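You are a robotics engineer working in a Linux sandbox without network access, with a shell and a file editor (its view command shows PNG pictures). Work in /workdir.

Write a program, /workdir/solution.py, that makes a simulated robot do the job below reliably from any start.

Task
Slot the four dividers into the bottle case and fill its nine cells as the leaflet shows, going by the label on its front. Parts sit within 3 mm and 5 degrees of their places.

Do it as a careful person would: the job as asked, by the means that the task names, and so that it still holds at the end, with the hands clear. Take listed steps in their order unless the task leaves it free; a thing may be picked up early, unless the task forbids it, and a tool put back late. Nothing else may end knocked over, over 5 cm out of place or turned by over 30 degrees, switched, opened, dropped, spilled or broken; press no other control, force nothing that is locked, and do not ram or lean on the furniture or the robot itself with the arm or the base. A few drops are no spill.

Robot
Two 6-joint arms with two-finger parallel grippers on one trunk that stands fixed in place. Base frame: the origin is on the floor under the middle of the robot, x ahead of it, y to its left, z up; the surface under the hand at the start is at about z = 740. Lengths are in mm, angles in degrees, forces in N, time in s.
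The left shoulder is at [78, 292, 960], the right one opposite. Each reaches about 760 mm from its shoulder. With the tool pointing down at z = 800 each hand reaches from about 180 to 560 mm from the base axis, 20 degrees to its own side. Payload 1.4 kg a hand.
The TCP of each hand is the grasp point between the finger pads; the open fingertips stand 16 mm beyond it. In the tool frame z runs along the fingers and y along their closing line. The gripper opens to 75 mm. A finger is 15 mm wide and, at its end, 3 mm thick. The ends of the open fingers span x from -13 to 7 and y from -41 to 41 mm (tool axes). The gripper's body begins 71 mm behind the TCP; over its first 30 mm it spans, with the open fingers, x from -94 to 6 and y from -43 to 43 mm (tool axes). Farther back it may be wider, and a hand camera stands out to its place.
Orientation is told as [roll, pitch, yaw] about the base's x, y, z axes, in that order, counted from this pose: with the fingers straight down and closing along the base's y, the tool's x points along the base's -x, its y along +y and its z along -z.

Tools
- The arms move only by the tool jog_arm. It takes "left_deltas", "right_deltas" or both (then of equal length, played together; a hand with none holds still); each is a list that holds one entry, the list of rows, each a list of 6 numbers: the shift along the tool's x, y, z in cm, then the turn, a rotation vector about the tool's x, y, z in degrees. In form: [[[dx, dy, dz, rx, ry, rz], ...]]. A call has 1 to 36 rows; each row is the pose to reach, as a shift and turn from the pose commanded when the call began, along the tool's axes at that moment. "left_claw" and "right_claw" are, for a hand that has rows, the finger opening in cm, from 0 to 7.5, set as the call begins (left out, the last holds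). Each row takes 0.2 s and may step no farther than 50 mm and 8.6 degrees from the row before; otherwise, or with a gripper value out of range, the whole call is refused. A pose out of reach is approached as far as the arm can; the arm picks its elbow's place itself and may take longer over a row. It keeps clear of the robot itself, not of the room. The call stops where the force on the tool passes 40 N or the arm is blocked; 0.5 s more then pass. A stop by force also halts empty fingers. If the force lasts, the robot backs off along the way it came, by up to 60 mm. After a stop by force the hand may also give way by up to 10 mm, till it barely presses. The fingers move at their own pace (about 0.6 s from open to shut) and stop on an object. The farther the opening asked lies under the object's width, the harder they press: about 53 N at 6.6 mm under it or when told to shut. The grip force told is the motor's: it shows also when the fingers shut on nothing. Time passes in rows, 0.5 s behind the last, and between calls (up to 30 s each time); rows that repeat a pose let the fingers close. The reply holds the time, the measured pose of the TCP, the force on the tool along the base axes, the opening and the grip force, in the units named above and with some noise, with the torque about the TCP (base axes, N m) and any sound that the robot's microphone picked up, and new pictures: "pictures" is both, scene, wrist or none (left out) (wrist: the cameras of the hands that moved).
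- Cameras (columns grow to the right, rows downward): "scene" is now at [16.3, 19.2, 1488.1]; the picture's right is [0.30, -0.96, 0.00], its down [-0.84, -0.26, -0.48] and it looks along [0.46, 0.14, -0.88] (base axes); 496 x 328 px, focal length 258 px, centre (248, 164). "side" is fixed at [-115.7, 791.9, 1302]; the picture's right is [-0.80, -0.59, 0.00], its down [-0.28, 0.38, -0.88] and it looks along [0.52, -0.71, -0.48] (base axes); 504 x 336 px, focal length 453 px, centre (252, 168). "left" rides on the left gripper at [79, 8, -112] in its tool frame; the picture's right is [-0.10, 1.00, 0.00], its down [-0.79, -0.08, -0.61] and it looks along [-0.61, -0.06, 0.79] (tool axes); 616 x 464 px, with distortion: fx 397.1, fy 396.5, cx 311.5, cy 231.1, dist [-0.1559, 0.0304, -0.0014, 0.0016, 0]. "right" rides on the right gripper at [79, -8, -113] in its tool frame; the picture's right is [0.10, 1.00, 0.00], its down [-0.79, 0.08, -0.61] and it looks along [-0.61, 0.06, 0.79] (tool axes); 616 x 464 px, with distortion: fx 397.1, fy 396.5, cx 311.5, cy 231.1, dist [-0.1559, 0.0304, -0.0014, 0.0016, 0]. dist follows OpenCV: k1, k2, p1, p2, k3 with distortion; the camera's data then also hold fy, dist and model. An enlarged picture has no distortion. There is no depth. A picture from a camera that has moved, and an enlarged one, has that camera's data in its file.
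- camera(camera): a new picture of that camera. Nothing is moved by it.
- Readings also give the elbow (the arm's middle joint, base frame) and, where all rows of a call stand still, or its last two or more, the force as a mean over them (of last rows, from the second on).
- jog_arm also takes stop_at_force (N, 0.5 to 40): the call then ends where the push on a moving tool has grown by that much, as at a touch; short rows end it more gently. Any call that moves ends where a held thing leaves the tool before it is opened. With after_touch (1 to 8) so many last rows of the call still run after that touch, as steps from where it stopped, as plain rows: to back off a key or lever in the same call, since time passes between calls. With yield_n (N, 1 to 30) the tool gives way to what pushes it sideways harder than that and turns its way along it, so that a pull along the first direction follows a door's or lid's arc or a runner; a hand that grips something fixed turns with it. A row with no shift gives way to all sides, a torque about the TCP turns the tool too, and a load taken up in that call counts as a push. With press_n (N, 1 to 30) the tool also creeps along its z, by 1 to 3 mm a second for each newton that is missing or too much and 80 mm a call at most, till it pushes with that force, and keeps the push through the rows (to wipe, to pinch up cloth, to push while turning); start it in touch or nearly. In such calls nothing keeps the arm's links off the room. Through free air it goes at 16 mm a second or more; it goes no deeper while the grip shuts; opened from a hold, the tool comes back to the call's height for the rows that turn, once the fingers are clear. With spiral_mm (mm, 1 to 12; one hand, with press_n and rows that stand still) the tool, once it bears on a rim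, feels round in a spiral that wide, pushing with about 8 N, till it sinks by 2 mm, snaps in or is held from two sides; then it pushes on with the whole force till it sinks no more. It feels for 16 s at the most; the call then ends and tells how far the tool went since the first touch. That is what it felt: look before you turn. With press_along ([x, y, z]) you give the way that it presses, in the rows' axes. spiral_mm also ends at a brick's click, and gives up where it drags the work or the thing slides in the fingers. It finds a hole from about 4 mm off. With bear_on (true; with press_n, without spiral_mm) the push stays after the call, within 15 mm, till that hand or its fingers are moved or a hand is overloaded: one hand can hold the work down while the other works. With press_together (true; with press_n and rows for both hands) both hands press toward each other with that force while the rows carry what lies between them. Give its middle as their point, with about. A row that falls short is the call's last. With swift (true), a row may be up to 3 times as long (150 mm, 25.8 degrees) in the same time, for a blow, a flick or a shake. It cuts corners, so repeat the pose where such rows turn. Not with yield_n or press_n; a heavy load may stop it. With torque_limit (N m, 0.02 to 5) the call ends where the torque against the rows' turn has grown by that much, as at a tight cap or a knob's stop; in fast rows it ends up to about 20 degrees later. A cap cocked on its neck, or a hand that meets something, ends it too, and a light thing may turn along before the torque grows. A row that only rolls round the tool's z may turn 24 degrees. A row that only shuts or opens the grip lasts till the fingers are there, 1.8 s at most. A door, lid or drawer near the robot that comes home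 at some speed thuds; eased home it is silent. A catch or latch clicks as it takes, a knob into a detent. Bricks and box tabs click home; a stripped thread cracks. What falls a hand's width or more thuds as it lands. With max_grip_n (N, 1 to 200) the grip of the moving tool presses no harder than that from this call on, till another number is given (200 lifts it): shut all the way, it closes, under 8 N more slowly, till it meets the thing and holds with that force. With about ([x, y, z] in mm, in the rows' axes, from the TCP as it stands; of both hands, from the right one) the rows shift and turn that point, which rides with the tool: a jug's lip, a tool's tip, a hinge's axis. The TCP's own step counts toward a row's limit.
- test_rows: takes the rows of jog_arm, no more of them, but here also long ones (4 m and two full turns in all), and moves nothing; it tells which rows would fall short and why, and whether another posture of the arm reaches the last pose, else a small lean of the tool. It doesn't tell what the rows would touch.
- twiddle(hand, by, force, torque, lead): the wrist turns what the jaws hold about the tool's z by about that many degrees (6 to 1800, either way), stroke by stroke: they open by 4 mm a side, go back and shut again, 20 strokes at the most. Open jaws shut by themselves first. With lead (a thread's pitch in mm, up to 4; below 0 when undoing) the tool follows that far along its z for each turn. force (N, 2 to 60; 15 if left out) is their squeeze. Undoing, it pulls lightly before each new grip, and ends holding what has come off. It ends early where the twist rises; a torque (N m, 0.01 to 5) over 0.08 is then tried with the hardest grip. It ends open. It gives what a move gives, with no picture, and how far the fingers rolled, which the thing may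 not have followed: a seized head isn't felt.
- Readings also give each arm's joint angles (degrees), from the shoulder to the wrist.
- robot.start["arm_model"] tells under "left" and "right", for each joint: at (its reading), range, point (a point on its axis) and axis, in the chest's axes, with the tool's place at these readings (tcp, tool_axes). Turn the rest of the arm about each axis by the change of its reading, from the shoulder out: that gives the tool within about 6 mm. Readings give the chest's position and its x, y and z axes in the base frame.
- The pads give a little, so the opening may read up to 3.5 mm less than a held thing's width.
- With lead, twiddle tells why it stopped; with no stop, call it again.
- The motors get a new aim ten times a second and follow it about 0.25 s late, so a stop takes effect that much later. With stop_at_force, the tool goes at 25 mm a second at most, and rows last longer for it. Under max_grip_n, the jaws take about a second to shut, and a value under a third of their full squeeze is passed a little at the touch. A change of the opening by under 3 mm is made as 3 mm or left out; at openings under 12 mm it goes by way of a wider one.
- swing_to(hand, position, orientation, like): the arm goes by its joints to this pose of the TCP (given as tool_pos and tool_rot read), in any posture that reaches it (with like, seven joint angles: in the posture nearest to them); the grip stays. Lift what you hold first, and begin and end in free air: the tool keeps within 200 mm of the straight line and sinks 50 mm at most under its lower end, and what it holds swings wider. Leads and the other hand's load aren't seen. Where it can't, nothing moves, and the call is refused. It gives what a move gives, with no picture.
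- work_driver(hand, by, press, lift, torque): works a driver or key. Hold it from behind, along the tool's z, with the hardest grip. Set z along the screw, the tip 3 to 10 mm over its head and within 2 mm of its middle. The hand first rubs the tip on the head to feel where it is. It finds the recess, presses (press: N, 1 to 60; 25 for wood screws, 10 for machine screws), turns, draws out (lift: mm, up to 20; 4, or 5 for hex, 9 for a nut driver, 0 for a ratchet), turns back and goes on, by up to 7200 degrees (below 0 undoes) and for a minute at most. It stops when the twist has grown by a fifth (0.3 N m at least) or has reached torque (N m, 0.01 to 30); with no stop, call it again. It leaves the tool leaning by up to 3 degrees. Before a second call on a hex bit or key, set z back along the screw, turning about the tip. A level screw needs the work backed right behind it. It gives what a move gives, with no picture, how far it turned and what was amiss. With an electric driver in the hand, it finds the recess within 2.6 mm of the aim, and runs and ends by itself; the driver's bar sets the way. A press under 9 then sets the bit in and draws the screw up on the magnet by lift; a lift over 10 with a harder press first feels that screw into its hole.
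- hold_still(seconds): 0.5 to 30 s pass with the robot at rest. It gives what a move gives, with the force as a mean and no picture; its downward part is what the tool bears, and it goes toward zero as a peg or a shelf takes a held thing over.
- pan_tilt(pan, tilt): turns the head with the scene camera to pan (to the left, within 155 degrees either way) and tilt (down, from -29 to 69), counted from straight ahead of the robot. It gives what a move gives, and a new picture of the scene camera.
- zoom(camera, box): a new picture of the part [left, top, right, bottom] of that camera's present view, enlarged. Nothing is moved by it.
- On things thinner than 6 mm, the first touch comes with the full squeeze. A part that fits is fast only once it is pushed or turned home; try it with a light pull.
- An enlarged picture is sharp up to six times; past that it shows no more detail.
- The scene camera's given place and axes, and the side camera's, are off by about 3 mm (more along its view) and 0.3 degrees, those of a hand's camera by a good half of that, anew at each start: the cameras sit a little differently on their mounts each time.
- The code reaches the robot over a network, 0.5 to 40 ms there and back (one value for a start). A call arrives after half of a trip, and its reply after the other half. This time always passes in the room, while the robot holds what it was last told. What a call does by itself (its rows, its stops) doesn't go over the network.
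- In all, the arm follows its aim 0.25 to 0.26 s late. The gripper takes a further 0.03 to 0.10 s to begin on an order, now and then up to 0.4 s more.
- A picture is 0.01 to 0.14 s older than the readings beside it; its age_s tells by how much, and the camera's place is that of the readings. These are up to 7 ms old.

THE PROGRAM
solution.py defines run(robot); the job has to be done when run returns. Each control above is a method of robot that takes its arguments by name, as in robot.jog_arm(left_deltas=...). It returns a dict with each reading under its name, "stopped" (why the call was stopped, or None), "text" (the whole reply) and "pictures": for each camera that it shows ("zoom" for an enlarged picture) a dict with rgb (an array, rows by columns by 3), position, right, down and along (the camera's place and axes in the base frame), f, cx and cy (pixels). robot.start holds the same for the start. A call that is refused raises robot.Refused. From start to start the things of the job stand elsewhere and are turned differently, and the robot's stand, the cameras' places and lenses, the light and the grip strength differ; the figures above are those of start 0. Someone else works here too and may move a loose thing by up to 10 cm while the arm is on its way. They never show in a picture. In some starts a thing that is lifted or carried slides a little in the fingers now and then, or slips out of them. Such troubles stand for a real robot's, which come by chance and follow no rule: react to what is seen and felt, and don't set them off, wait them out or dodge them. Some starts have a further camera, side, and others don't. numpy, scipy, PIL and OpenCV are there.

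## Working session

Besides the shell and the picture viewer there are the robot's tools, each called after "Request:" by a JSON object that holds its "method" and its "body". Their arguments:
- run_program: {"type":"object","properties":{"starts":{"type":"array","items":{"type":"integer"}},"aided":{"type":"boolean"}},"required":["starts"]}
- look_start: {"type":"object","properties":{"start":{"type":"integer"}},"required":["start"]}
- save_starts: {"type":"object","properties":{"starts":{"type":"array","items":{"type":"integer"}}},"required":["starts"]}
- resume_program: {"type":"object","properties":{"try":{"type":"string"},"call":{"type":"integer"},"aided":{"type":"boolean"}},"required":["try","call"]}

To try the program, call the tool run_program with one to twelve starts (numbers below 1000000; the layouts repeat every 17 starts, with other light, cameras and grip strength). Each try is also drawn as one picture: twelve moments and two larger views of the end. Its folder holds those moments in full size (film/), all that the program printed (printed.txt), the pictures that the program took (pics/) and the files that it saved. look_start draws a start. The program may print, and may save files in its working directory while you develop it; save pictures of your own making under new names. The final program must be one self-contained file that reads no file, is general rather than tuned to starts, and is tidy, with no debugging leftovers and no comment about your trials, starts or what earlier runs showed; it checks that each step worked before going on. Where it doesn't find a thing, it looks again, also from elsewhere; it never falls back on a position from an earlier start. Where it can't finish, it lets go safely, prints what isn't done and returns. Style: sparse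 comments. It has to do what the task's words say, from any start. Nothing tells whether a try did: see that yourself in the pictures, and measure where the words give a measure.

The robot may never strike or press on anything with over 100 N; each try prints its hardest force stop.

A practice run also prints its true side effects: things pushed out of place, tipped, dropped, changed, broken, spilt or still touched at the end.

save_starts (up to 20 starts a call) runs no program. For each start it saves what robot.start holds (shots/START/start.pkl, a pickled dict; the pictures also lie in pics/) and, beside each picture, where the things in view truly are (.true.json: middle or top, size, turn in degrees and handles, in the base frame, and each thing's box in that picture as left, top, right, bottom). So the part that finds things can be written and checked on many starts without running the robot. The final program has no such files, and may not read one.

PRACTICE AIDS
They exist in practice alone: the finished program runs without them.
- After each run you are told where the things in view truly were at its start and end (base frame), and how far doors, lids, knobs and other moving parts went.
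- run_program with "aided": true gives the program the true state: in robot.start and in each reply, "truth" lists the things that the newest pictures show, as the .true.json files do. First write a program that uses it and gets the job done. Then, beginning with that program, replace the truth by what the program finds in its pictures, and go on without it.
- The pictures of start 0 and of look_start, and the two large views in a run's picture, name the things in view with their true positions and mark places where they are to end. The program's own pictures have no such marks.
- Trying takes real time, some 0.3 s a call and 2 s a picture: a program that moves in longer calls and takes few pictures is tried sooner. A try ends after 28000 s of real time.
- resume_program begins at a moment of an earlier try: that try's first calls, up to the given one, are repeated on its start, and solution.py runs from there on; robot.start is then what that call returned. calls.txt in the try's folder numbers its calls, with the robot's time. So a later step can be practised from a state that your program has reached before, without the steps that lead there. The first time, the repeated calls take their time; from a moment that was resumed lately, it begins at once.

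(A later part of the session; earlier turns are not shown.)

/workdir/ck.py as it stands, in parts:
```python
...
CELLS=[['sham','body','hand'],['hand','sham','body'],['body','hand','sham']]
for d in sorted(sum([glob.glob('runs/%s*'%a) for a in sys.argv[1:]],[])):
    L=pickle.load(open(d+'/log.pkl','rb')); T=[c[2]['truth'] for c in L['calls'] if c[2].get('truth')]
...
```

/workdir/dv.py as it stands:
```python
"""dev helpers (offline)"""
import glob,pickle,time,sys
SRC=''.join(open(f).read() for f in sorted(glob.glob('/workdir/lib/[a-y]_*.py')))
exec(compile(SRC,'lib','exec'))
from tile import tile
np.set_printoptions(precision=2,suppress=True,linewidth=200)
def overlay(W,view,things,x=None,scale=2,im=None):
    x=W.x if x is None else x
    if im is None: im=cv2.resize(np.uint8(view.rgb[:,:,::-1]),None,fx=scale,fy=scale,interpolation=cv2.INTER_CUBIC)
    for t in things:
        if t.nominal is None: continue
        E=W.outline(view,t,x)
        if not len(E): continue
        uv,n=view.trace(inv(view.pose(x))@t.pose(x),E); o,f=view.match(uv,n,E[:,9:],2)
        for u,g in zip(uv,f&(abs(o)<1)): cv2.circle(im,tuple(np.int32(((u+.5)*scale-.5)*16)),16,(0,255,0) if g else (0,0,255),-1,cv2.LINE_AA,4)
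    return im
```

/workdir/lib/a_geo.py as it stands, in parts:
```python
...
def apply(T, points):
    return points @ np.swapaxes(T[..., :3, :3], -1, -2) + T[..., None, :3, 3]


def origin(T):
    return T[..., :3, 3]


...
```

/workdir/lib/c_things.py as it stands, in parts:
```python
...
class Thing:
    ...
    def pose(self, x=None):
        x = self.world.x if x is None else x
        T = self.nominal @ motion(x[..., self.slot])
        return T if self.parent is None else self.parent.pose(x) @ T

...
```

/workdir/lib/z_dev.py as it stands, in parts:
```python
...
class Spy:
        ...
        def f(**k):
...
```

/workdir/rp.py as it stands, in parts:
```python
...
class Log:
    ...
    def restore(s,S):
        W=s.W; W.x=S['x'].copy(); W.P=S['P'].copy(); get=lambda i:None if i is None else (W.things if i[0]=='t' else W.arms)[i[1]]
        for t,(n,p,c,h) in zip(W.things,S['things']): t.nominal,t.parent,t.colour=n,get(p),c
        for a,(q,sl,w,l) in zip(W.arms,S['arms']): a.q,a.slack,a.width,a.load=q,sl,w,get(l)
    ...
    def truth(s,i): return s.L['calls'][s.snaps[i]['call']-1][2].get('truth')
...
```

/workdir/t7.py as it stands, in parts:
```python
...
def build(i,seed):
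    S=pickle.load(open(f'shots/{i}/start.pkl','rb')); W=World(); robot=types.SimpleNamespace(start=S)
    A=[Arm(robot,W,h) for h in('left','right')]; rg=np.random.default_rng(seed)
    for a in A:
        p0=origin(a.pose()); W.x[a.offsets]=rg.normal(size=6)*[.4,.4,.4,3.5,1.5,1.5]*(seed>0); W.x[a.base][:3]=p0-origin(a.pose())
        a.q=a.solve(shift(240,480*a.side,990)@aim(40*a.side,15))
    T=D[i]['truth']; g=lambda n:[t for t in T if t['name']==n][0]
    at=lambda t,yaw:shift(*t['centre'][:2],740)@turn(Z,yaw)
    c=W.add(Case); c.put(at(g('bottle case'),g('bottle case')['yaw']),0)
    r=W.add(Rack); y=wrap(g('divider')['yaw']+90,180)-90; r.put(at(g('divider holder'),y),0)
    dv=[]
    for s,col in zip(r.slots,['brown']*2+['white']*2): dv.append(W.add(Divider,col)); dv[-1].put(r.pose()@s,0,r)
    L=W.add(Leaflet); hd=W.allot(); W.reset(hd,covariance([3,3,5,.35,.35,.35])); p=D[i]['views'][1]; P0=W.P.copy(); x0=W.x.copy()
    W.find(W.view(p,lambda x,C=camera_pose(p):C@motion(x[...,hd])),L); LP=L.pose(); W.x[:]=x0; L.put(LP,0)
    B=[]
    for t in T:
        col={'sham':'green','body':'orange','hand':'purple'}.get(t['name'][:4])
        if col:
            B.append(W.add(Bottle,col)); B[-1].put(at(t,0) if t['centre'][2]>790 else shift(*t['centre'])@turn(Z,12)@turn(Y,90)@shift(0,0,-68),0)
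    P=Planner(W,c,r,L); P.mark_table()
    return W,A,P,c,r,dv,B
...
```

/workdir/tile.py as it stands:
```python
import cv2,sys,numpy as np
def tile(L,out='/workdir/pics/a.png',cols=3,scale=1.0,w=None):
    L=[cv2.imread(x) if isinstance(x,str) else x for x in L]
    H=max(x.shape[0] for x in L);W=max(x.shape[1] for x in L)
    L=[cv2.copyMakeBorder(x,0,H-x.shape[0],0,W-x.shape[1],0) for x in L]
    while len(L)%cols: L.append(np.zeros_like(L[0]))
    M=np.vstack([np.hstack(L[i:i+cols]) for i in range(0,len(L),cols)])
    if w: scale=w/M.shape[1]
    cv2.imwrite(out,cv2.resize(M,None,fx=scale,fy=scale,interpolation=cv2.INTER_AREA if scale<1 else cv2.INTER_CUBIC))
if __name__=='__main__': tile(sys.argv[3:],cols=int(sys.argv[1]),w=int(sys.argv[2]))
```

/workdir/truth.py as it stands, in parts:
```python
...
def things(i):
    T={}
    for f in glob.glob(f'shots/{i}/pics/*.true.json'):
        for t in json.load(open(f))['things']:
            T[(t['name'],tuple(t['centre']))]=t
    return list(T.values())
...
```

View /workdir/runs/015_start37/film.png

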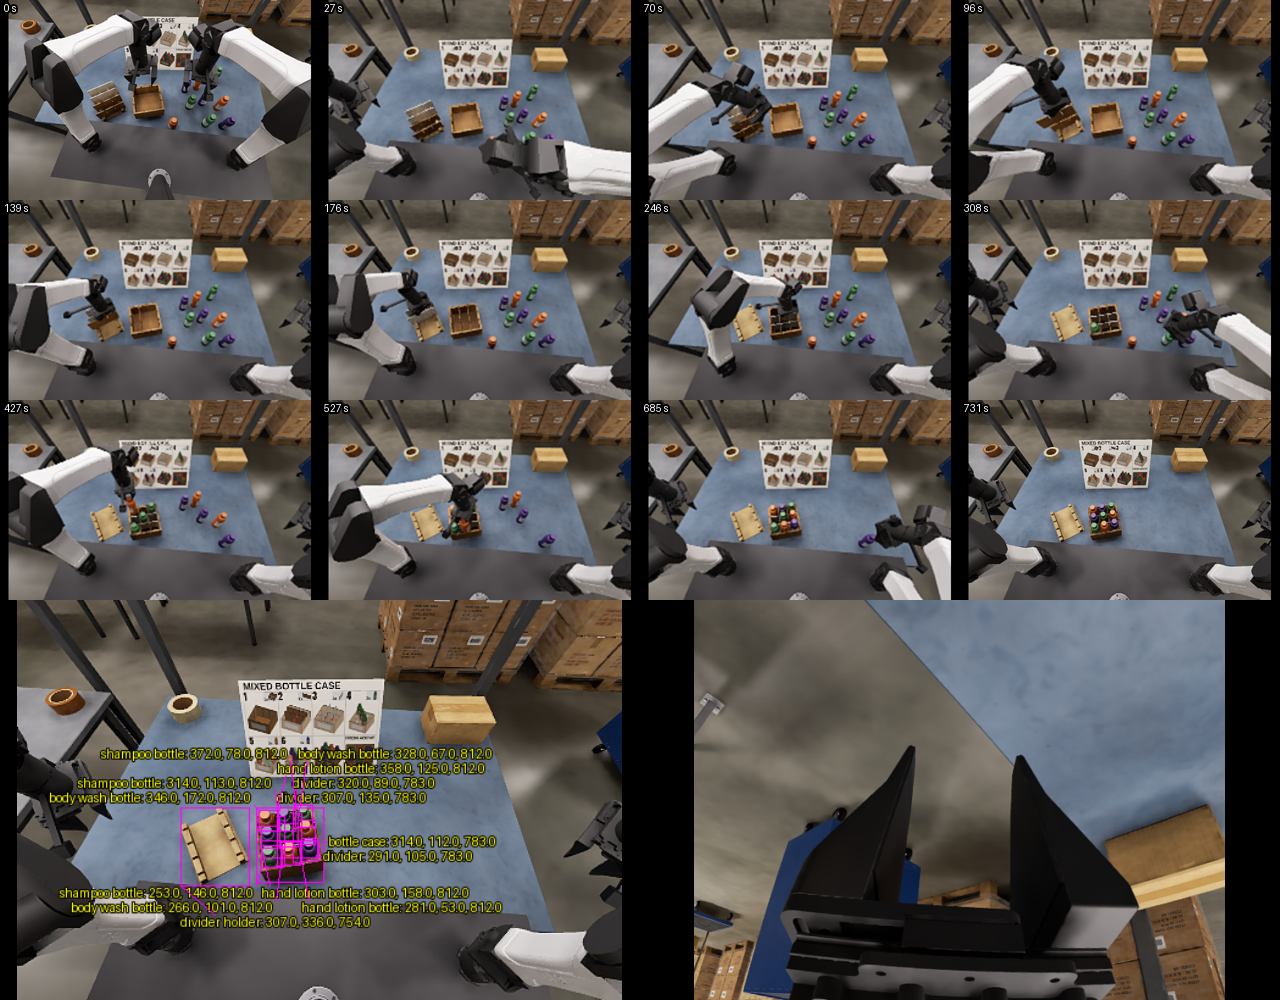

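```bash
cd /workdir && export OMP_NUM_THREADS=1 && cat rp.py; sed -n 35,135p runs/015_start39/log.txt | cut -c1-170
```

```text
"""replay helpers: python3 rp.py RUN v1 v2 ... -> pics/a.png"""
from dv import *
import types
class Log:
    def __init__(s,run):
        s.L=pickle.load(open(glob.glob(f'/workdir/runs/{run}*/log.pkl')[0],'rb')); s.snaps=s.L['snaps']
        s.job=Job(types.SimpleNamespace(start=s.L['start'],pan_tilt=lambda **k:[c[2] for c in s.L['calls'] if c[0]=='pan_tilt'][0])); s.W=s.job.world
    def restore(s,S):
        W=s.W; W.x=S['x'].copy(); W.P=S['P'].copy(); get=lambda i:None if i is None else (W.things if i[0]=='t' else W.arms)[i[1]]
        for t,(n,p,c,h) in zip(W.things,S['things']): t.nominal,t.parent,t.colour=n,get(p),c
        for a,(q,sl,w,l) in zip(W.arms,S['arms']): a.q,a.slack,a.width,a.load=q,sl,w,get(l)
    def picture(s,i): return list(s.L['calls'][s.snaps[i]['call']-1][2]['pictures'].values())[0]
    def truth(s,i): return s.L['calls'][s.snaps[i]['call']-1][2].get('truth')
    def view(s,i):
        S=s.snaps[i]; s.restore(S); h=s.job.watch.head
        if S['who']=='head': h.nominal=S['head']; pose=h.pose
        else: pose=[a for a in s.W.arms if a.name==S['who']][0].camera
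        v=View(s.picture(i),pose); v.who=S['who']; return v
    def draw(s,i,scale=1.5,arms=False):
        v=s.view(i); S=s.snaps[i]; W=s.W
        for k,caller,a,n,x,nom,sp in S['fits']:
            if caller=='observe' and n>=24 and a>.5*n: W.x=x; W.things[k].nominal=nom
        if v.who=='head': scale*=616/496
        im=overlay(W,v,[t for t in W.things if t.known and not (isinstance(t.parent,Rack))],scale=scale)
        if arms:
            P=grid(np.arange(0,v.size[0],3),np.arange(0,v.size[1],3)); C=v.pose(W.x)
            pts=apply(C,np.c_[(P-v.centre)/v.focal,np.ones(len(P))]*(900 if v.who=='head' else 300))
            h=hidden(np.vstack([grown(a.solids(),2) for a in W.arms]),pts,origin(C))
            for u in P[h]: cv2.circle(im,tuple(np.int32((u+.5)*scale)),0,(255,255,0),-1)
        cv2.putText(im,'v%d'%i,(5,22),0,.7,(0,255,255),2); return im
if __name__=='__main__':
    a=[x for x in sys.argv[2:] if x[0]!='-']; G=Log(sys.argv[1]); sc=1.5 if len(a)<=4 else 1
    tile([G.draw(int(i),sc,'-a' in sys.argv) for i in a],cols=2 if len(a)<=4 else 3)
  40   85.0   line left miss [-0.41 -0.99  1.19] F [-0.3, -0.4, 3.1] w 25.9 
  42   88.8   line left miss [ 0.93  0.06 -1.75] F [0.1, 0.4, -4.5] w 2.2 
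  42   88.8   -> width 2.2
  42   88.8 INSERT left brown divider case seat [ 0.  24.1  4. ] tilt 0
  47   96.5   v18 left case#0 124/132 [ 0.54 -0.91 -0.48  0.04  0.04 -0.1 ] 
  47   96.5   v18 left brown divider#3 30/35 [ 3.12  1.4   0.51  0.21 -0.44 -0.08] 
  49  100.9   line left miss [ 0.22 -1.08  2.83] F [-0.2, 0.6, 2.8] w 2.2 offset [ 0.6  -1.05 98.89]
  50  100.9   v19 left case#0 133/141 [-1.65  0.34 -0.38  0.02  0.09  0.12] 
  50  100.9   v19 left brown divider#3 24/35 [ 0.22  0.14 -0.08  0.02 -0.02  0.04] 
  50  100.9   v19 left brown divider#3 24/35 [-0.36  0.09 -1.04 -0.    0.65  0.05] 
  50  100.9   v19 left brown divider#3 33/43 [12.87 -5.3   3.86 -4.06 -9.98  0.13] 
  51  100.9   v20 head case#0 161/184 [ 0.22  1.37 -0.02  0.01  0.01  0.03] 
  51  100.9   v20 head brown divider#3 26/30 [ 0.07 -0.03 -0.26  0.03 -0.01  0.01] 
  52  102.9   line left miss [-0.17 -1.01 -1.36] F [7.9, -5.2, 0.9] w 2.2 offset [ 0.06 -1.03 89.67]
  53  104.5   line left miss [-0.08 -1.46  1.31] F [-0.6, -0.5, 2.2] w 2.2 offset [ 0.21 -1.67 86.35]
  54  106.0   line left miss [-0.36 -1.1  -0.75] F [-3.2, 1.7, 2.0] w 2.2 offset [-0.44 -1.14 84.23]
  55  107.5   line left miss [-0.32 -1.17 -0.24] F [4.7, -4.2, -0.1] w 2.2 offset [-0.34 -1.23 84.75]
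  56  109.6   line left miss [-2.56  0.63  1.25] F [-1.5, 0.9, 2.6] w 2.2 offset [-2.91  0.69 67.2 ]
  57  111.5   line left miss [-2.5   1.73  0.76] F [-1.2, 0.4, 1.6] w 2.2 offset [-2.72  2.03 38.23]
  58  113.5   line left miss [-2.01  1.26  1.81] F [-0.7, -0.6, 3.1] w 2.2 offset [-2.65  1.66 10.73]
  59  115.4   line left miss [-1.75  2.28  3.18] F [-2.4, 0.2, 4.9] w 2.2 offset [-1.98  2.82  1.16]
  62  119.2 v21 left case#0 99/108 [-2.99  2.11  0.69  0.02  0.   -0.16] 
  62  119.2 v21 left brown divider#3 79/85 [ 0.01 -1.15  0.02 -1.14 -0.    0.21] 
  62  119.2 TAKE left brown divider#4 tilt 5 at [421. 298. 746.]
  67  126.8   v23 left rack#1 147/169 [-0.14 -0.64  0.52  0.12 -0.03 -0.06] 
  67  126.8   v23 left brown divider#4 45/46 [ 0.01 -0.29  0.01 -0.19  0.    0.02] 
  69  129.3   v24 left rack#1 152/166 [-0.48  1.56 -0.13  0.06 -0.01  0.16] 
  69  129.3   v24 left brown divider#4 49/49 [ 0.02  0.03  0.01 -0.    0.   -0.03] 
  70  131.2   line left miss [-0.49  0.57  1.47] F [-0.3, 1.7, 3.1] w 26.2 
  71  133.3   line left miss [-1.81  1.69 -0.96] F [-1.2, 1.3, 2.7] w 26.2 
  73  137.1   line left miss [ 2.29 -0.99 -1.62] F [0.4, 0.7, -3.1] w 2.2 
  73  137.1   -> width 2.2
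  73  137.1 INSERT left brown divider case seat [  0.  -24.1   4. ] tilt 5
  78  145.0   v26 left case#0 109/111 [-0.11  0.5  -0.29 -0.01  0.04  0.04] 
  78  145.0   v26 left brown divider#4 20/35 [ 0.14  1.1  -0.33  0.26 -0.12  0.12] 
  78  145.0   v26 left brown divider#4 27/37 [ 3.35  1.07 -1.71  0.32  0.53  0.02] 
  78  145.0   v26 left brown divider#4 34/40 [ 19.24  -2.64   6.6   -2.79 -11.63   0.49] 
  80  149.7   line left miss [-0.56 -0.05 -0.73] F [-2.9, 1.2, 1.3] w 2.2 offset [-0.75  0.21 95.24]
  81  149.7   v27 left case#0 123/126 [-2.36  0.69  0.45  0.03  0.17 -0.01] 
  81  149.7   v27 left brown divider#4 31/40 [ 0.06 -0.06  0.25 -0.02  0.12  0.01] 
  82  149.7   v28 head case#0 158/165 [ 0.72  0.18 -0.03  0.   -0.    0.05] 
  82  149.7   v28 head brown divider#4 17/25 [ 0.06 -0.09 -0.36  0.02 -0.03  0.02] 
  82  149.7   v28 head brown divider#4 21/24 [ 6.09  0.55  2.66  0.97 -2.98 -0.71] 
  83  152.0   line left miss [-0.81  0.5  -2.64] F [-0.7, -1.0, 0.9] w 2.2 offset [-0.99  0.52 88.31]
  84  153.5   line left miss [ 0.16  0.18 -1.3 ] F [0.7, -1.8, 1.7] w 2.2 offset [-0.    0.62 83.65]
  85  155.4   line left miss [0.38 0.64 6.97] F [7.2, -6.9, 2.5] w 2.2 offset [ 0.21  0.24 72.92]
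  86  157.3   line left miss [-11.44   2.51  28.67] F [6.6, -4.8, 14.9] w 2.2 offset [-15.22   1.76  65.25]
  86  157.3   TROUBLE the left arm cannot reach that far
  86  157.3 TAKE_STOCK 
  89  164.3   -> [('case', [371.0, 41.0, 740.0]), ('rack', [446.0, 303.0, 740.0]), ('green bottle', [549.0, -378.0, 740.0]), ('green bottle', [304.0, -233.0, 740.0]), ('g
  89  164.3 INSERT left brown divider rack seat [  0. -75.   6.] tilt 10
  93  171.1   v31 left rack#1 124/136 [ 1.37 -0.97  0.35  0.05 -0.03 -0.13] 
  93  171.1   v31 left brown divider#4 17/40 [-7.32 -0.69 10.5  -0.13  6.49  0.27] 
  93  171.1   v31 left brown divider#4 15/39 [-3.72 -0.92  9.56  0.04  3.18  0.09] 
  93  171.1   v31 left brown divider#4 23/40 [-8.08 -0.58 -1.45 -0.93  4.65  0.73] 
  95  176.1   line left miss [ 0.61 -0.79  1.65] F [-1.4, -0.7, 3.3] w 2.2 offset [ 1.11  0.47 41.71]
  96  176.1   v32 left rack#1 108/123 [ 0.84  1.06 -0.38 -0.    0.05  0.13] 
  96  176.1   v32 left brown divider#4 27/41 [-9.62 -0.61 -0.13 -0.65  5.56  0.32] 
  96  176.1   v32 left brown divider#4 27/41 [-8.76 -0.8  -1.51 -0.9   5.53  0.53] 
  96  176.1   v32 left brown divider#4 18/40 [-6.78 -0.84 -2.08 -0.94  5.08  0.57] 
  97  176.1   v33 head rack#1 37/49 [-0.98 -0.14  0.06 -0.    0.01  0.01] 
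  97  176.1   v33 head brown divider#4 16/37 [-4.1  -0.1   0.76  0.24  2.36 -0.44] 
  97  176.1   v33 head brown divider#4 39/39 [-14.26   3.16  -4.74   2.26   9.81   0.37] 
  98  180.8   line left miss [-1.54  1.37 -3.23] F [5.0, -0.2, -0.8] w 2.2 offset [-2.13 -1.87 31.68]
  99  182.3   line left miss [0.35 0.89 1.24] F [0.7, 0.8, 4.2] w 2.2 offset [-1.    0.59 30.2 ]
 100  184.4   line left miss [0.64 0.   0.44] F [0.6, 0.6, 2.8] w 2.2 offset [ 0.08  0.9  10.44]
 101  186.3   line left miss [-0.19 -0.05  2.77] F [0.1, 1.5, 6.9] w 2.2 offset [0.13 0.16 0.8 ]
 103  190.6 TAKE left brown divider#4 tilt 5 at [371. 287. 746.]
 107  194.2   v35 left rack#1 160/175 [-1.42  0.56  1.33  0.26 -0.11 -0.27] 
 107  194.2   v35 left brown divider#4 44/46 [-0.38 -0.34 -0.04 -0.16 -0.   -0.05] 
 109  196.7   v36 left rack#1 180/201 [ 0.36  0.4   0.35  0.09 -0.05 -0.13] 
 109  196.7   v36 left brown divider#4 85/85 [ 0.3   0.13  0.08  0.03 -0.    0.01] 
 110  198.5   line left miss [-0.12 -0.35 -0.55] F [0.2, 1.4, 3.4] w 26.2 
 111  200.6   line left miss [-0.25  1.66  0.64] F [0.2, 1.5, 2.8] w 26.2 
 113  204.5   line left miss [ 0.38  0.42 -0.99] F [0.4, 0.9, -3.8] w 2.2 
 113  204.5   -> width 2.2
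 113  204.5 INSERT left brown divider case seat [  0.  -24.1   4. ] tilt 5
 117  210.8   v38 left case#0 95/107 [-6.7  -2.13 -0.24  0.01  0.05  0.88] 
 117  210.8   v38 left brown divider#4 24/36 [ 2.09  1.18  0.15  0.36 -0.16 -0.24] 
 117  210.8   v38 left brown divider#4 20/40 [ 29.75   1.28   6.88   0.35 -12.91   0.34] 
 117  210.8   v38 left brown divider#4 17/42 [12.5   0.94 -5.9  -1.17 -1.63 -0.45] 
 119  215.3   line left miss [-0.82 -0.04 -1.18] F [-0.9, 0.1, 2.6] w 2.2 offset [-0.67 -0.05 94.84]
 120  215.3   v39 left case#0 89/93 [-1.08 -0.02 -0.09 -0.    0.04  0.02] 
 120  215.3   v39 left brown divider#4 29/37 [ 1.07 -0.02  0.07 -0.16 -0.14  0.23] 
 121  215.3   v40 head case#0 158/163 [ 0.08  0.74 -0.04  0.01  0.01  0.03] 
 122  216.9   line left miss [ 0.75 -0.67  0.57] F [-0.2, 0.6, 2.4] w 2.2 offset [ 0.85 -0.72 91.59]
 123  218.6   line left miss [ 0.39 -0.18  0.  ] F [-0.1, 0.2, 3.2] w 2.2 offset [ 0.46 -0.14 85.01]
 124  220.8   line left miss [-0.37 -0.21  1.45] F [-0.1, 0.6, 2.4] w 2.2 offset [-0.28 -0.31 67.47]
 125  222.7   line left miss [-1.18  0.5  -0.39] F [-0.8, 1.5, 2.5] w 2.2 offset [-1.09  0.38 37.12]
 126  224.6   line left miss [-1.23  0.26  0.93] F [0.3, -0.3, 3.9] w 2.2 offset [-1.52  0.28  9.88]
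 127  226.3   line left miss [-0.88  0.34  3.58] F [0.0, 0.8, 5.3] w 2.2 offset [-1.24  0.55  1.52]
 130  230.2 v41 left case#0 90/95 [-1.75  0.08  0.12  0.03 -0.06  0.07] 
 130  230.2 v41 left brown divider#4 77/84 [-0.   -0.23  0.02 -0.02 -0.    0.02] 
 130  230.2 TAKE left white divider#5 tilt 5 at [468. 308. 746.]
 135  237.6   v43 left rack#1 121/127 [ 1.29  1.45 -0.06 -0.05 -0.01  0.27] 
 135  237.6   v43 left white divider#5 39/44 [-0.09 -0.43  0.01 -0.39 -0.   -0.15] 
 137  240.4   v44 left rack#1 138/145 [ 0.05  0.14  0.14  0.11 -0.    0.12] 
 137  240.4   v44 left white divider#5 81/85 [-0.07 -0.13  0.02  0.01  0.01  0.16] 
 138  242.2   line left miss [0.51 1.09 0.93] F [-0.8, 0.2, 3.2] w 26.2 
 139  244.3   line left miss [0.28 1.43 0.87] F [-0.5, 0.3, 3.3] w 26.2 
 141  248.2   line left miss [-1.22 -0.01 -3.05] F [1.6, -0.4, -3.4] w 2.2 
```

```bash
cd /workdir && export OMP_NUM_THREADS=1 && python3 rp.py 015_start39 19 26 27 28 && cp pics/a.png pics/b.png && python3 rp.py 015_start39 31 32 33 38; cat dv.py
```

```text
"""dev helpers (offline)"""
import glob,pickle,time,sys
SRC=''.join(open(f).read() for f in sorted(glob.glob('/workdir/lib/[a-y]_*.py')))
exec(compile(SRC,'lib','exec'))
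from tile import tile
np.set_printoptions(precision=2,suppress=True,linewidth=200)
def overlay(W,view,things,x=None,scale=2,im=None):
    x=W.x if x is None else x
    if im is None: im=cv2.resize(np.uint8(view.rgb[:,:,::-1]),None,fx=scale,fy=scale,interpolation=cv2.INTER_CUBIC)
    for t in things:
        if t.nominal is None: continue
        E=W.outline(view,t,x)
        if not len(E): continue
        uv,n=view.trace(inv(view.pose(x))@t.pose(x),E); o,f=view.match(uv,n,E[:,9:],2)
        for u,g in zip(uv,f&(abs(o)<1)): cv2.circle(im,tuple(np.int32(((u+.5)*scale-.5)*16)),16,(0,255,0) if g else (0,0,255),-1,cv2.LINE_AA,4)
    return im
```

View /workdir/pics/b.png

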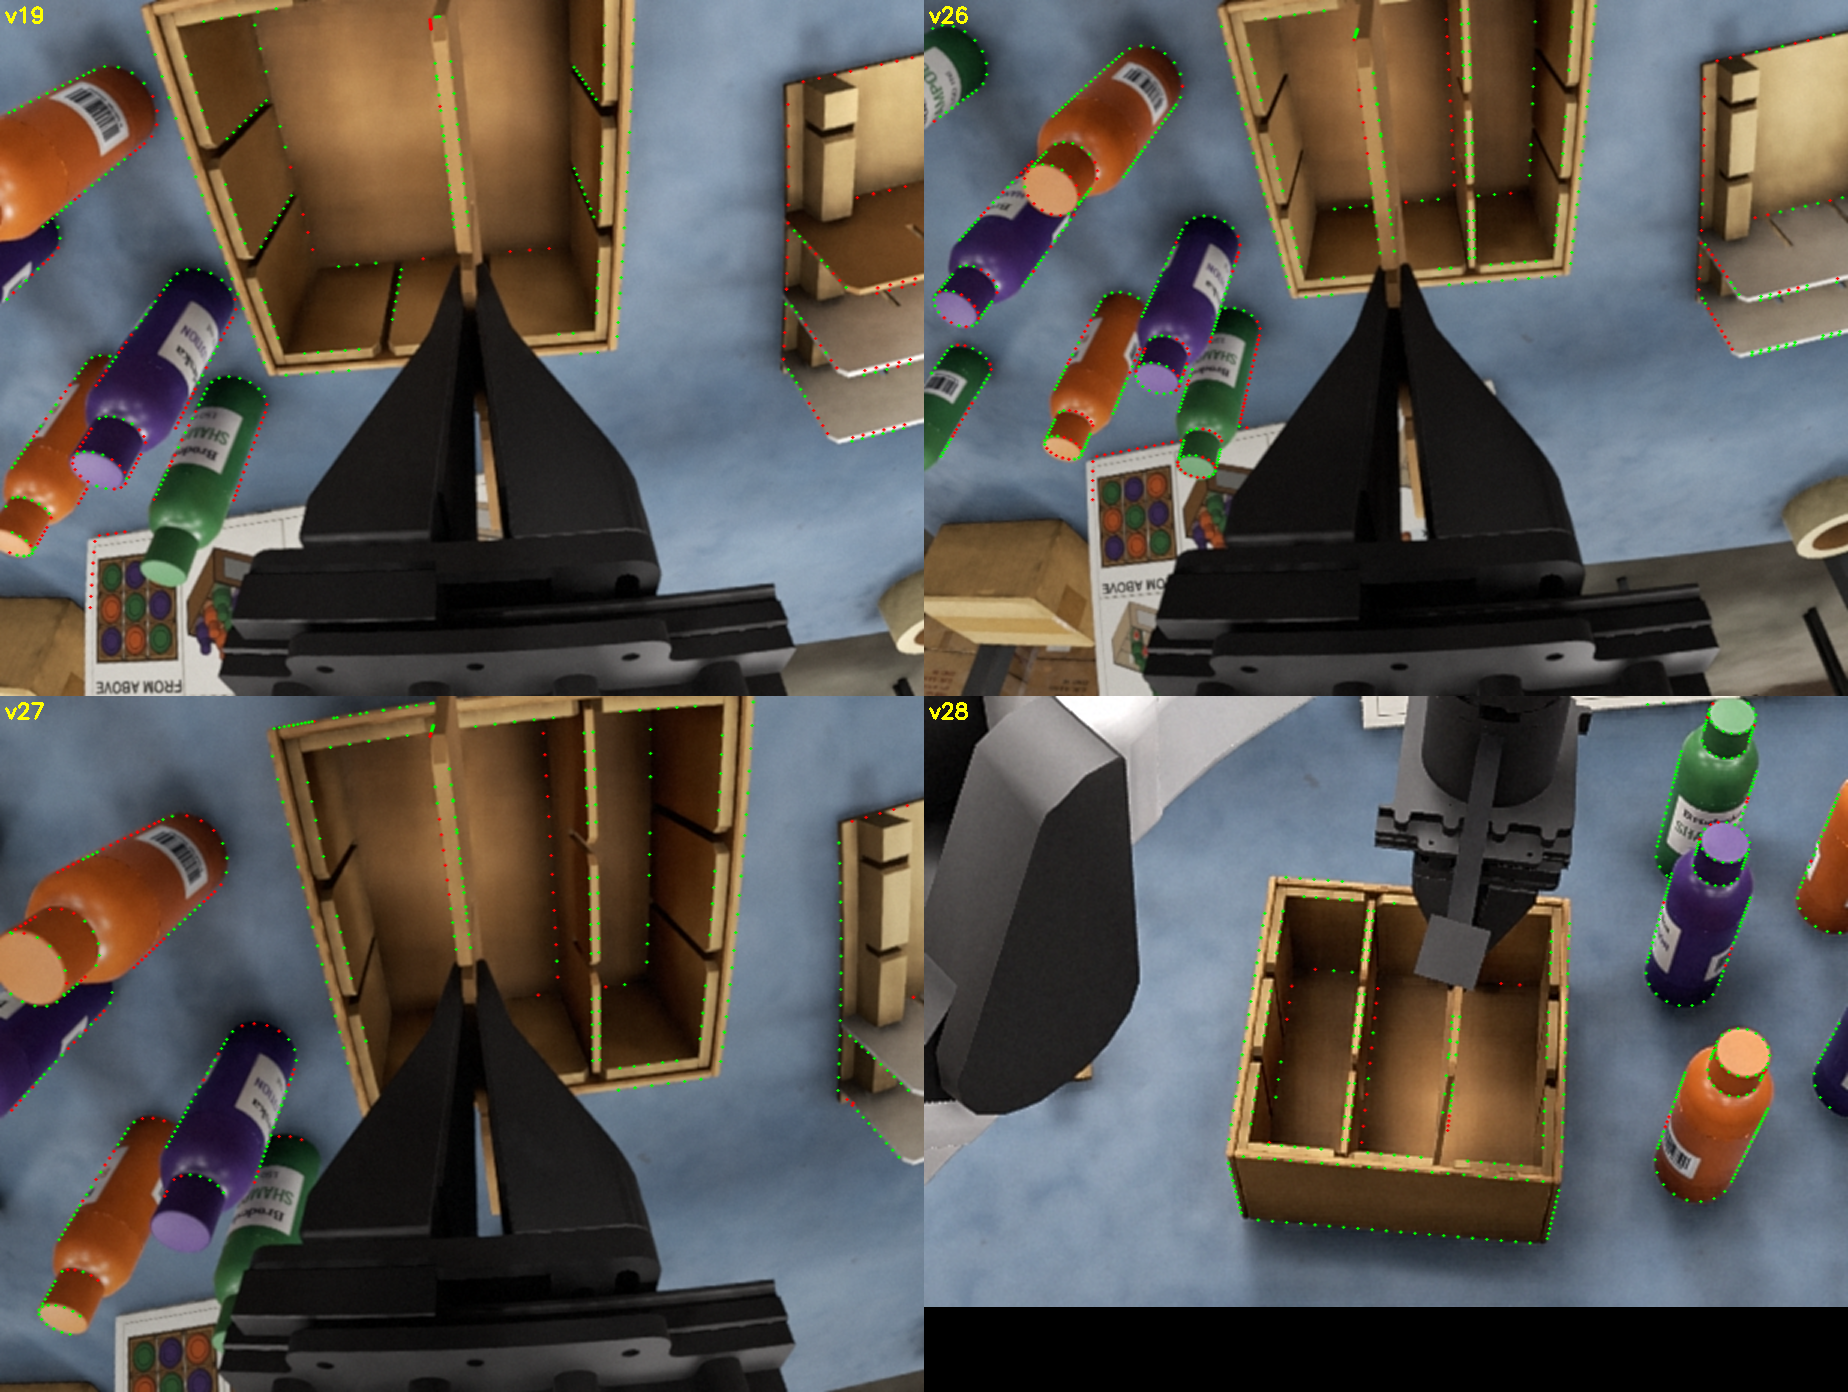

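```bash
cd /workdir && export OMP_NUM_THREADS=1 && cat > t14.py <<'EOF'
"""load estimate (before the view) against truth, in the case's frame"""
from rp import *
for d in sorted(sum([glob.glob('runs/%s*'%a) for a in sys.argv[1:] if a[0]!='-'],[])):
    G=Log(d[5:]); W=G.W; print('==',d); line=''; last=None
    for i,S in enumerate(G.snaps):
        G.restore(S); arms=[a for a in W.arms if a.load]
        if not arms: continue
        t=arms[0].load; T=G.truth(i); case=G.job.case
        c=[u for u in T if u['name']=='bottle case']
        if not c or not case.known: continue
        before=apply(t.pose(),np.array([[0,0,t.height/2]]))[0]-origin(case.pose())-[0,0,43]
        if i+1<len(G.snaps):
            fits=[f for f in S['fits'] if f[1]=='observe' and W.things[f[0]] is case]
        cand=[u for u in T if u['name'].endswith('bottle' if isinstance(t,Bottle) else 'divider')]
        if not cand: continue
        u=min(cand,key=lambda u:norm(np.subtract(u['centre'],c[0]['centre'])-before))
        e=(np.subtract(u['centre'],c[0]['centre'])-before)
        if isinstance(t,Divider): e=e@t.pose()[:3,:3]
        if t is not last: line+='\n%s#%d'%(t,W.things.index(t)); last=t
        line+=' v%d%s(%.0f,%.0f,%.0f)'%(i,S['who'][0],*e)
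    print(line)
    if '-v' in sys.argv: print(u)
EOF
python3 t14.py 015 -v
```

```text
== runs/015_start37

brown divider#3 v16h(2,1,-3) v17l(2,1,-3) v18l(-1,1,-2) v19h(-1,0,-2)
brown divider#4 v24h(3,-1,-2) v25l(3,-2,-2) v26l(-0,0,-2) v27h(-1,-0,-2)
white divider#5 v32h(2,-0,-2) v33l(2,0,-2) v34l(-1,-1,-2) v35h(-1,-1,-2)
white divider#6 v40h(4,0,-1) v41l(3,1,-1) v42l(0,-0,-1) v43h(0,-0,-2)
green bottle#9 v47h(1,-0,3) v48l(1,-0,3) v49l(-1,0,1) v50h(0,-1,0)
green bottle#8 v54h(0,-2,-0) v55r(-0,-1,0) v56r(2,1,-3) v57h(1,2,-2)
green bottle#7 v61h(-4,-2,1) v62r(-4,-2,1) v63r(1,-1,-2) v64h(1,1,-1)
orange bottle#12 v68h(-0,-0,1) v69l(-0,-1,1) v70l(1,-1,-0) v71h(1,-1,-0)
orange bottle#11 v75h(0,-2,-0) v76r(1,-1,0) v77r(-1,-0,3) v78h(-1,-1,3) v82h(1,-0,-2) v83l(0,-1,-2) v84l(2,0,-0) v85h(1,-0,-0)
orange bottle#10 v89h(-0,-2,0) v90r(-0,-1,1) v91r(1,-0,-7) v92h(1,0,-1)
purple bottle#15 v96h(-0,-1,-0) v97r(-0,-0,0) v98r(-1,1,-0) v99h(0,1,0)
purple bottle#14 v103h(-1,-1,2) v104l(-1,-1,1) v105l(-1,-1,0) v106h(-1,-1,0)
purple bottle#13 v111h(1,-1,-1) v112r(0,-0,1) v113r(0,0,-2) v114h(0,0,-2)
{'name': 'hand lotion bottle', 'centre': [301.0, 160.0, 906.0], 'size': [42.0, 42.0, 137.0], 'yaw': -43.0, 'tilt': 0, 'foot_top_z': [838.0, 975.0]}
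== runs/015_start39

brown divider#3 v17h(2,1,-0) v18l(2,1,-1) v19l(2,-1,-1) v20h(0,-1,-1)
brown divider#4 v25h(3,-0,-1) v26l(4,-0,-1) v27l(-7,1,-5) v28h(-9,2,-5) v29h(-14,-1,-10) v30h(-17,6,-7) v31l(-15,7,-7) v32l(-15,6,-6) v33h(-8,7,-7) v37h(9,3,-1) v38l(10,3,-1) v39l(2,1,-1) v40h(-0,0,-1)
white divider#5 v45h(3,0,-0) v46l(4,1,-0) v47l(1,1,-2) v48h(2,-0,-2)
white divider#6 v53h(1,1,0) v54l(2,2,1) v55l(2,1,-1) v56h(2,0,-1)
green bottle#8 v60h(1,-2,-1) v61r(2,-1,-1) v62r(3,0,-2) v63h(1,1,-1)
green bottle#7 v67h(-1,-2,0) v68r(-0,-1,-0) v69r(1,0,-1) v70h(2,1,-1)
green bottle#9 v74h(-1,-1,0) v75r(-1,-0,-1) v76r(1,0,-1) v77h(1,-0,-0)
orange bottle#11 v81h(-0,-1,-1) v82r(1,-1,-1) v83r(-1,-4,-0) v84h(-2,-4,-0)
orange bottle#12 v88h(0,-0,-1) v89r(1,-1,-1) v90r(0,-0,-2) v91h(1,0,-1)
orange bottle#10 v95h(0,-1,-1) v96r(1,-0,-1) v97r(0,0,-0) v98h(0,0,-0)
purple bottle#14 v102h(0,-1,-0) v103r(1,-2,-1) v104r(-3,1,-0) v105h(-0,-0,-1)
purple bottle#13 v109h(-0,-0,-1) v110r(-0,0,-1) v111r(1,-2,5) v112h(1,-3,5)
purple bottle#15 v117h(-0,-2,-1) v118r(0,-1,-1) v119r(1,-1,-1) v120h(1,-1,-1)
{'name': 'hand lotion bottle', 'centre': [405.0, 83.0, 907.0], 'size': [42.0, 42.0, 137.0], 'yaw': -170.0, 'tilt': 1, 'foot_top_z': [838.0, 976.0]}
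== runs/015_start40

brown divider#3 v20h(2,0,-1) v21l(2,0,-1) v22l(1,2,-3) v23h(0,0,-2)
brown divider#4 v28h(1,1,-2) v29l(1,1,-2) v30l(1,1,-2) v31h(0,1,-1)
white divider#5 v36h(1,-1,-1) v37l(2,1,-1) v38l(0,1,-1) v39h(-0,0,-1)
white divider#6 v44h(-0,-1,-0) v45l(-0,1,-0) v46l(-0,1,-0) v47h(0,0,-0)
green bottle#9 v51h(-0,-0,1) v52l(0,0,1) v53l(1,-1,-1) v54h(1,-1,-1)
green bottle#7 v58h(1,-1,-1) v59r(1,1,-0) v60r(1,-2,-4) v61h(1,2,-1)
green bottle#8 v66h(-1,-1,1) v67l(1,-1,1) v68l(0,-2,-1) v69h(0,-2,-2)
orange bottle#12 v73h(-1,-0,1) v74l(-1,-0,1) v75l(1,-0,-1) v76h(1,-0,-1)
orange bottle#10 v80h(-1,-2,-1) v81r(0,-1,0) v82r(1,1,-1) v83h(1,1,-0)
orange bottle#11 v88h(-0,-0,0) v89r(0,1,1) v90h(-1,1,-0) v93h(-1,1,-0) v94l(-0,0,-0) v95l(1,-0,-1) v96h(0,-1,-1)
purple bottle#15 v100h(-1,-1,0) v101r(-0,-1,1) v102r(1,-0,-1) v103h(1,0,-1)
purple bottle#14 v107h(-1,-0,1) v108r(-1,0,1) v109h(-1,1,-0) v112h(-2,0,0) v113l(-1,0,0) v114l(-1,0,-0) v115h(-0,0,-0)
purple bottle#13 v119h(0,-1,1) v120r(0,-1,1) v121h(0,0,0) v125h(-0,-1,0) v126l(1,-1,0) v127l(1,-0,-1) v128h(1,-0,-1)
{'name': 'hand lotion bottle', 'centre': [500.0, 54.0, 909.0], 'size': [42.0, 42.0, 137.0], 'yaw': -41.0, 'tilt': 0, 'foot_top_z': [841.0, 978.0]}
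```

```bash
cd /workdir && export OMP_NUM_THREADS=1 && python3 t14.py 013 014 2>&1 | python3 -c "
import sys,re
for l in sys.stdin:
    v=[tuple(map(int,m)) for m in re.findall(r'\((-?\d+),(-?\d+),(-?\d+)\)',l)]
    if l.startswith('==') or any(max(map(abs,x))>=4 for x in v) or 'Error' in l: print(l.rstrip()[:220])
"; python3 rp.py 015_start39 82 84 110 111
```

```text
== runs/013_start1
== runs/013_start4
== runs/013_start9
== runs/014_start36
brown divider#4 v24h(-0,0,-5) v25l(-3,1,-4) v26l(-6,2,-4) v27h(-4,1,-2)
purple bottle#15 v118h(-2,1,-3) v119r(-1,2,-3) v120h(0,4,-2) v123h(1,1,-0) v124l(0,1,0) v125l(-0,1,-2) v126h(-0,1,-2)
== runs/014_start41
orange bottle#10 v105h(0,-0,-1) v106r(-0,-0,-1) v107h(0,1,-2) v110h(-1,0,-0) v111l(-1,0,-0) v112l(-3,0,5) v113h(-4,0,6)
== runs/014_start42
brown divider#3 v20h(-3,0,-0) v21l(-4,-0,0) v22l(0,1,-0) v23h(-0,1,-0)
```

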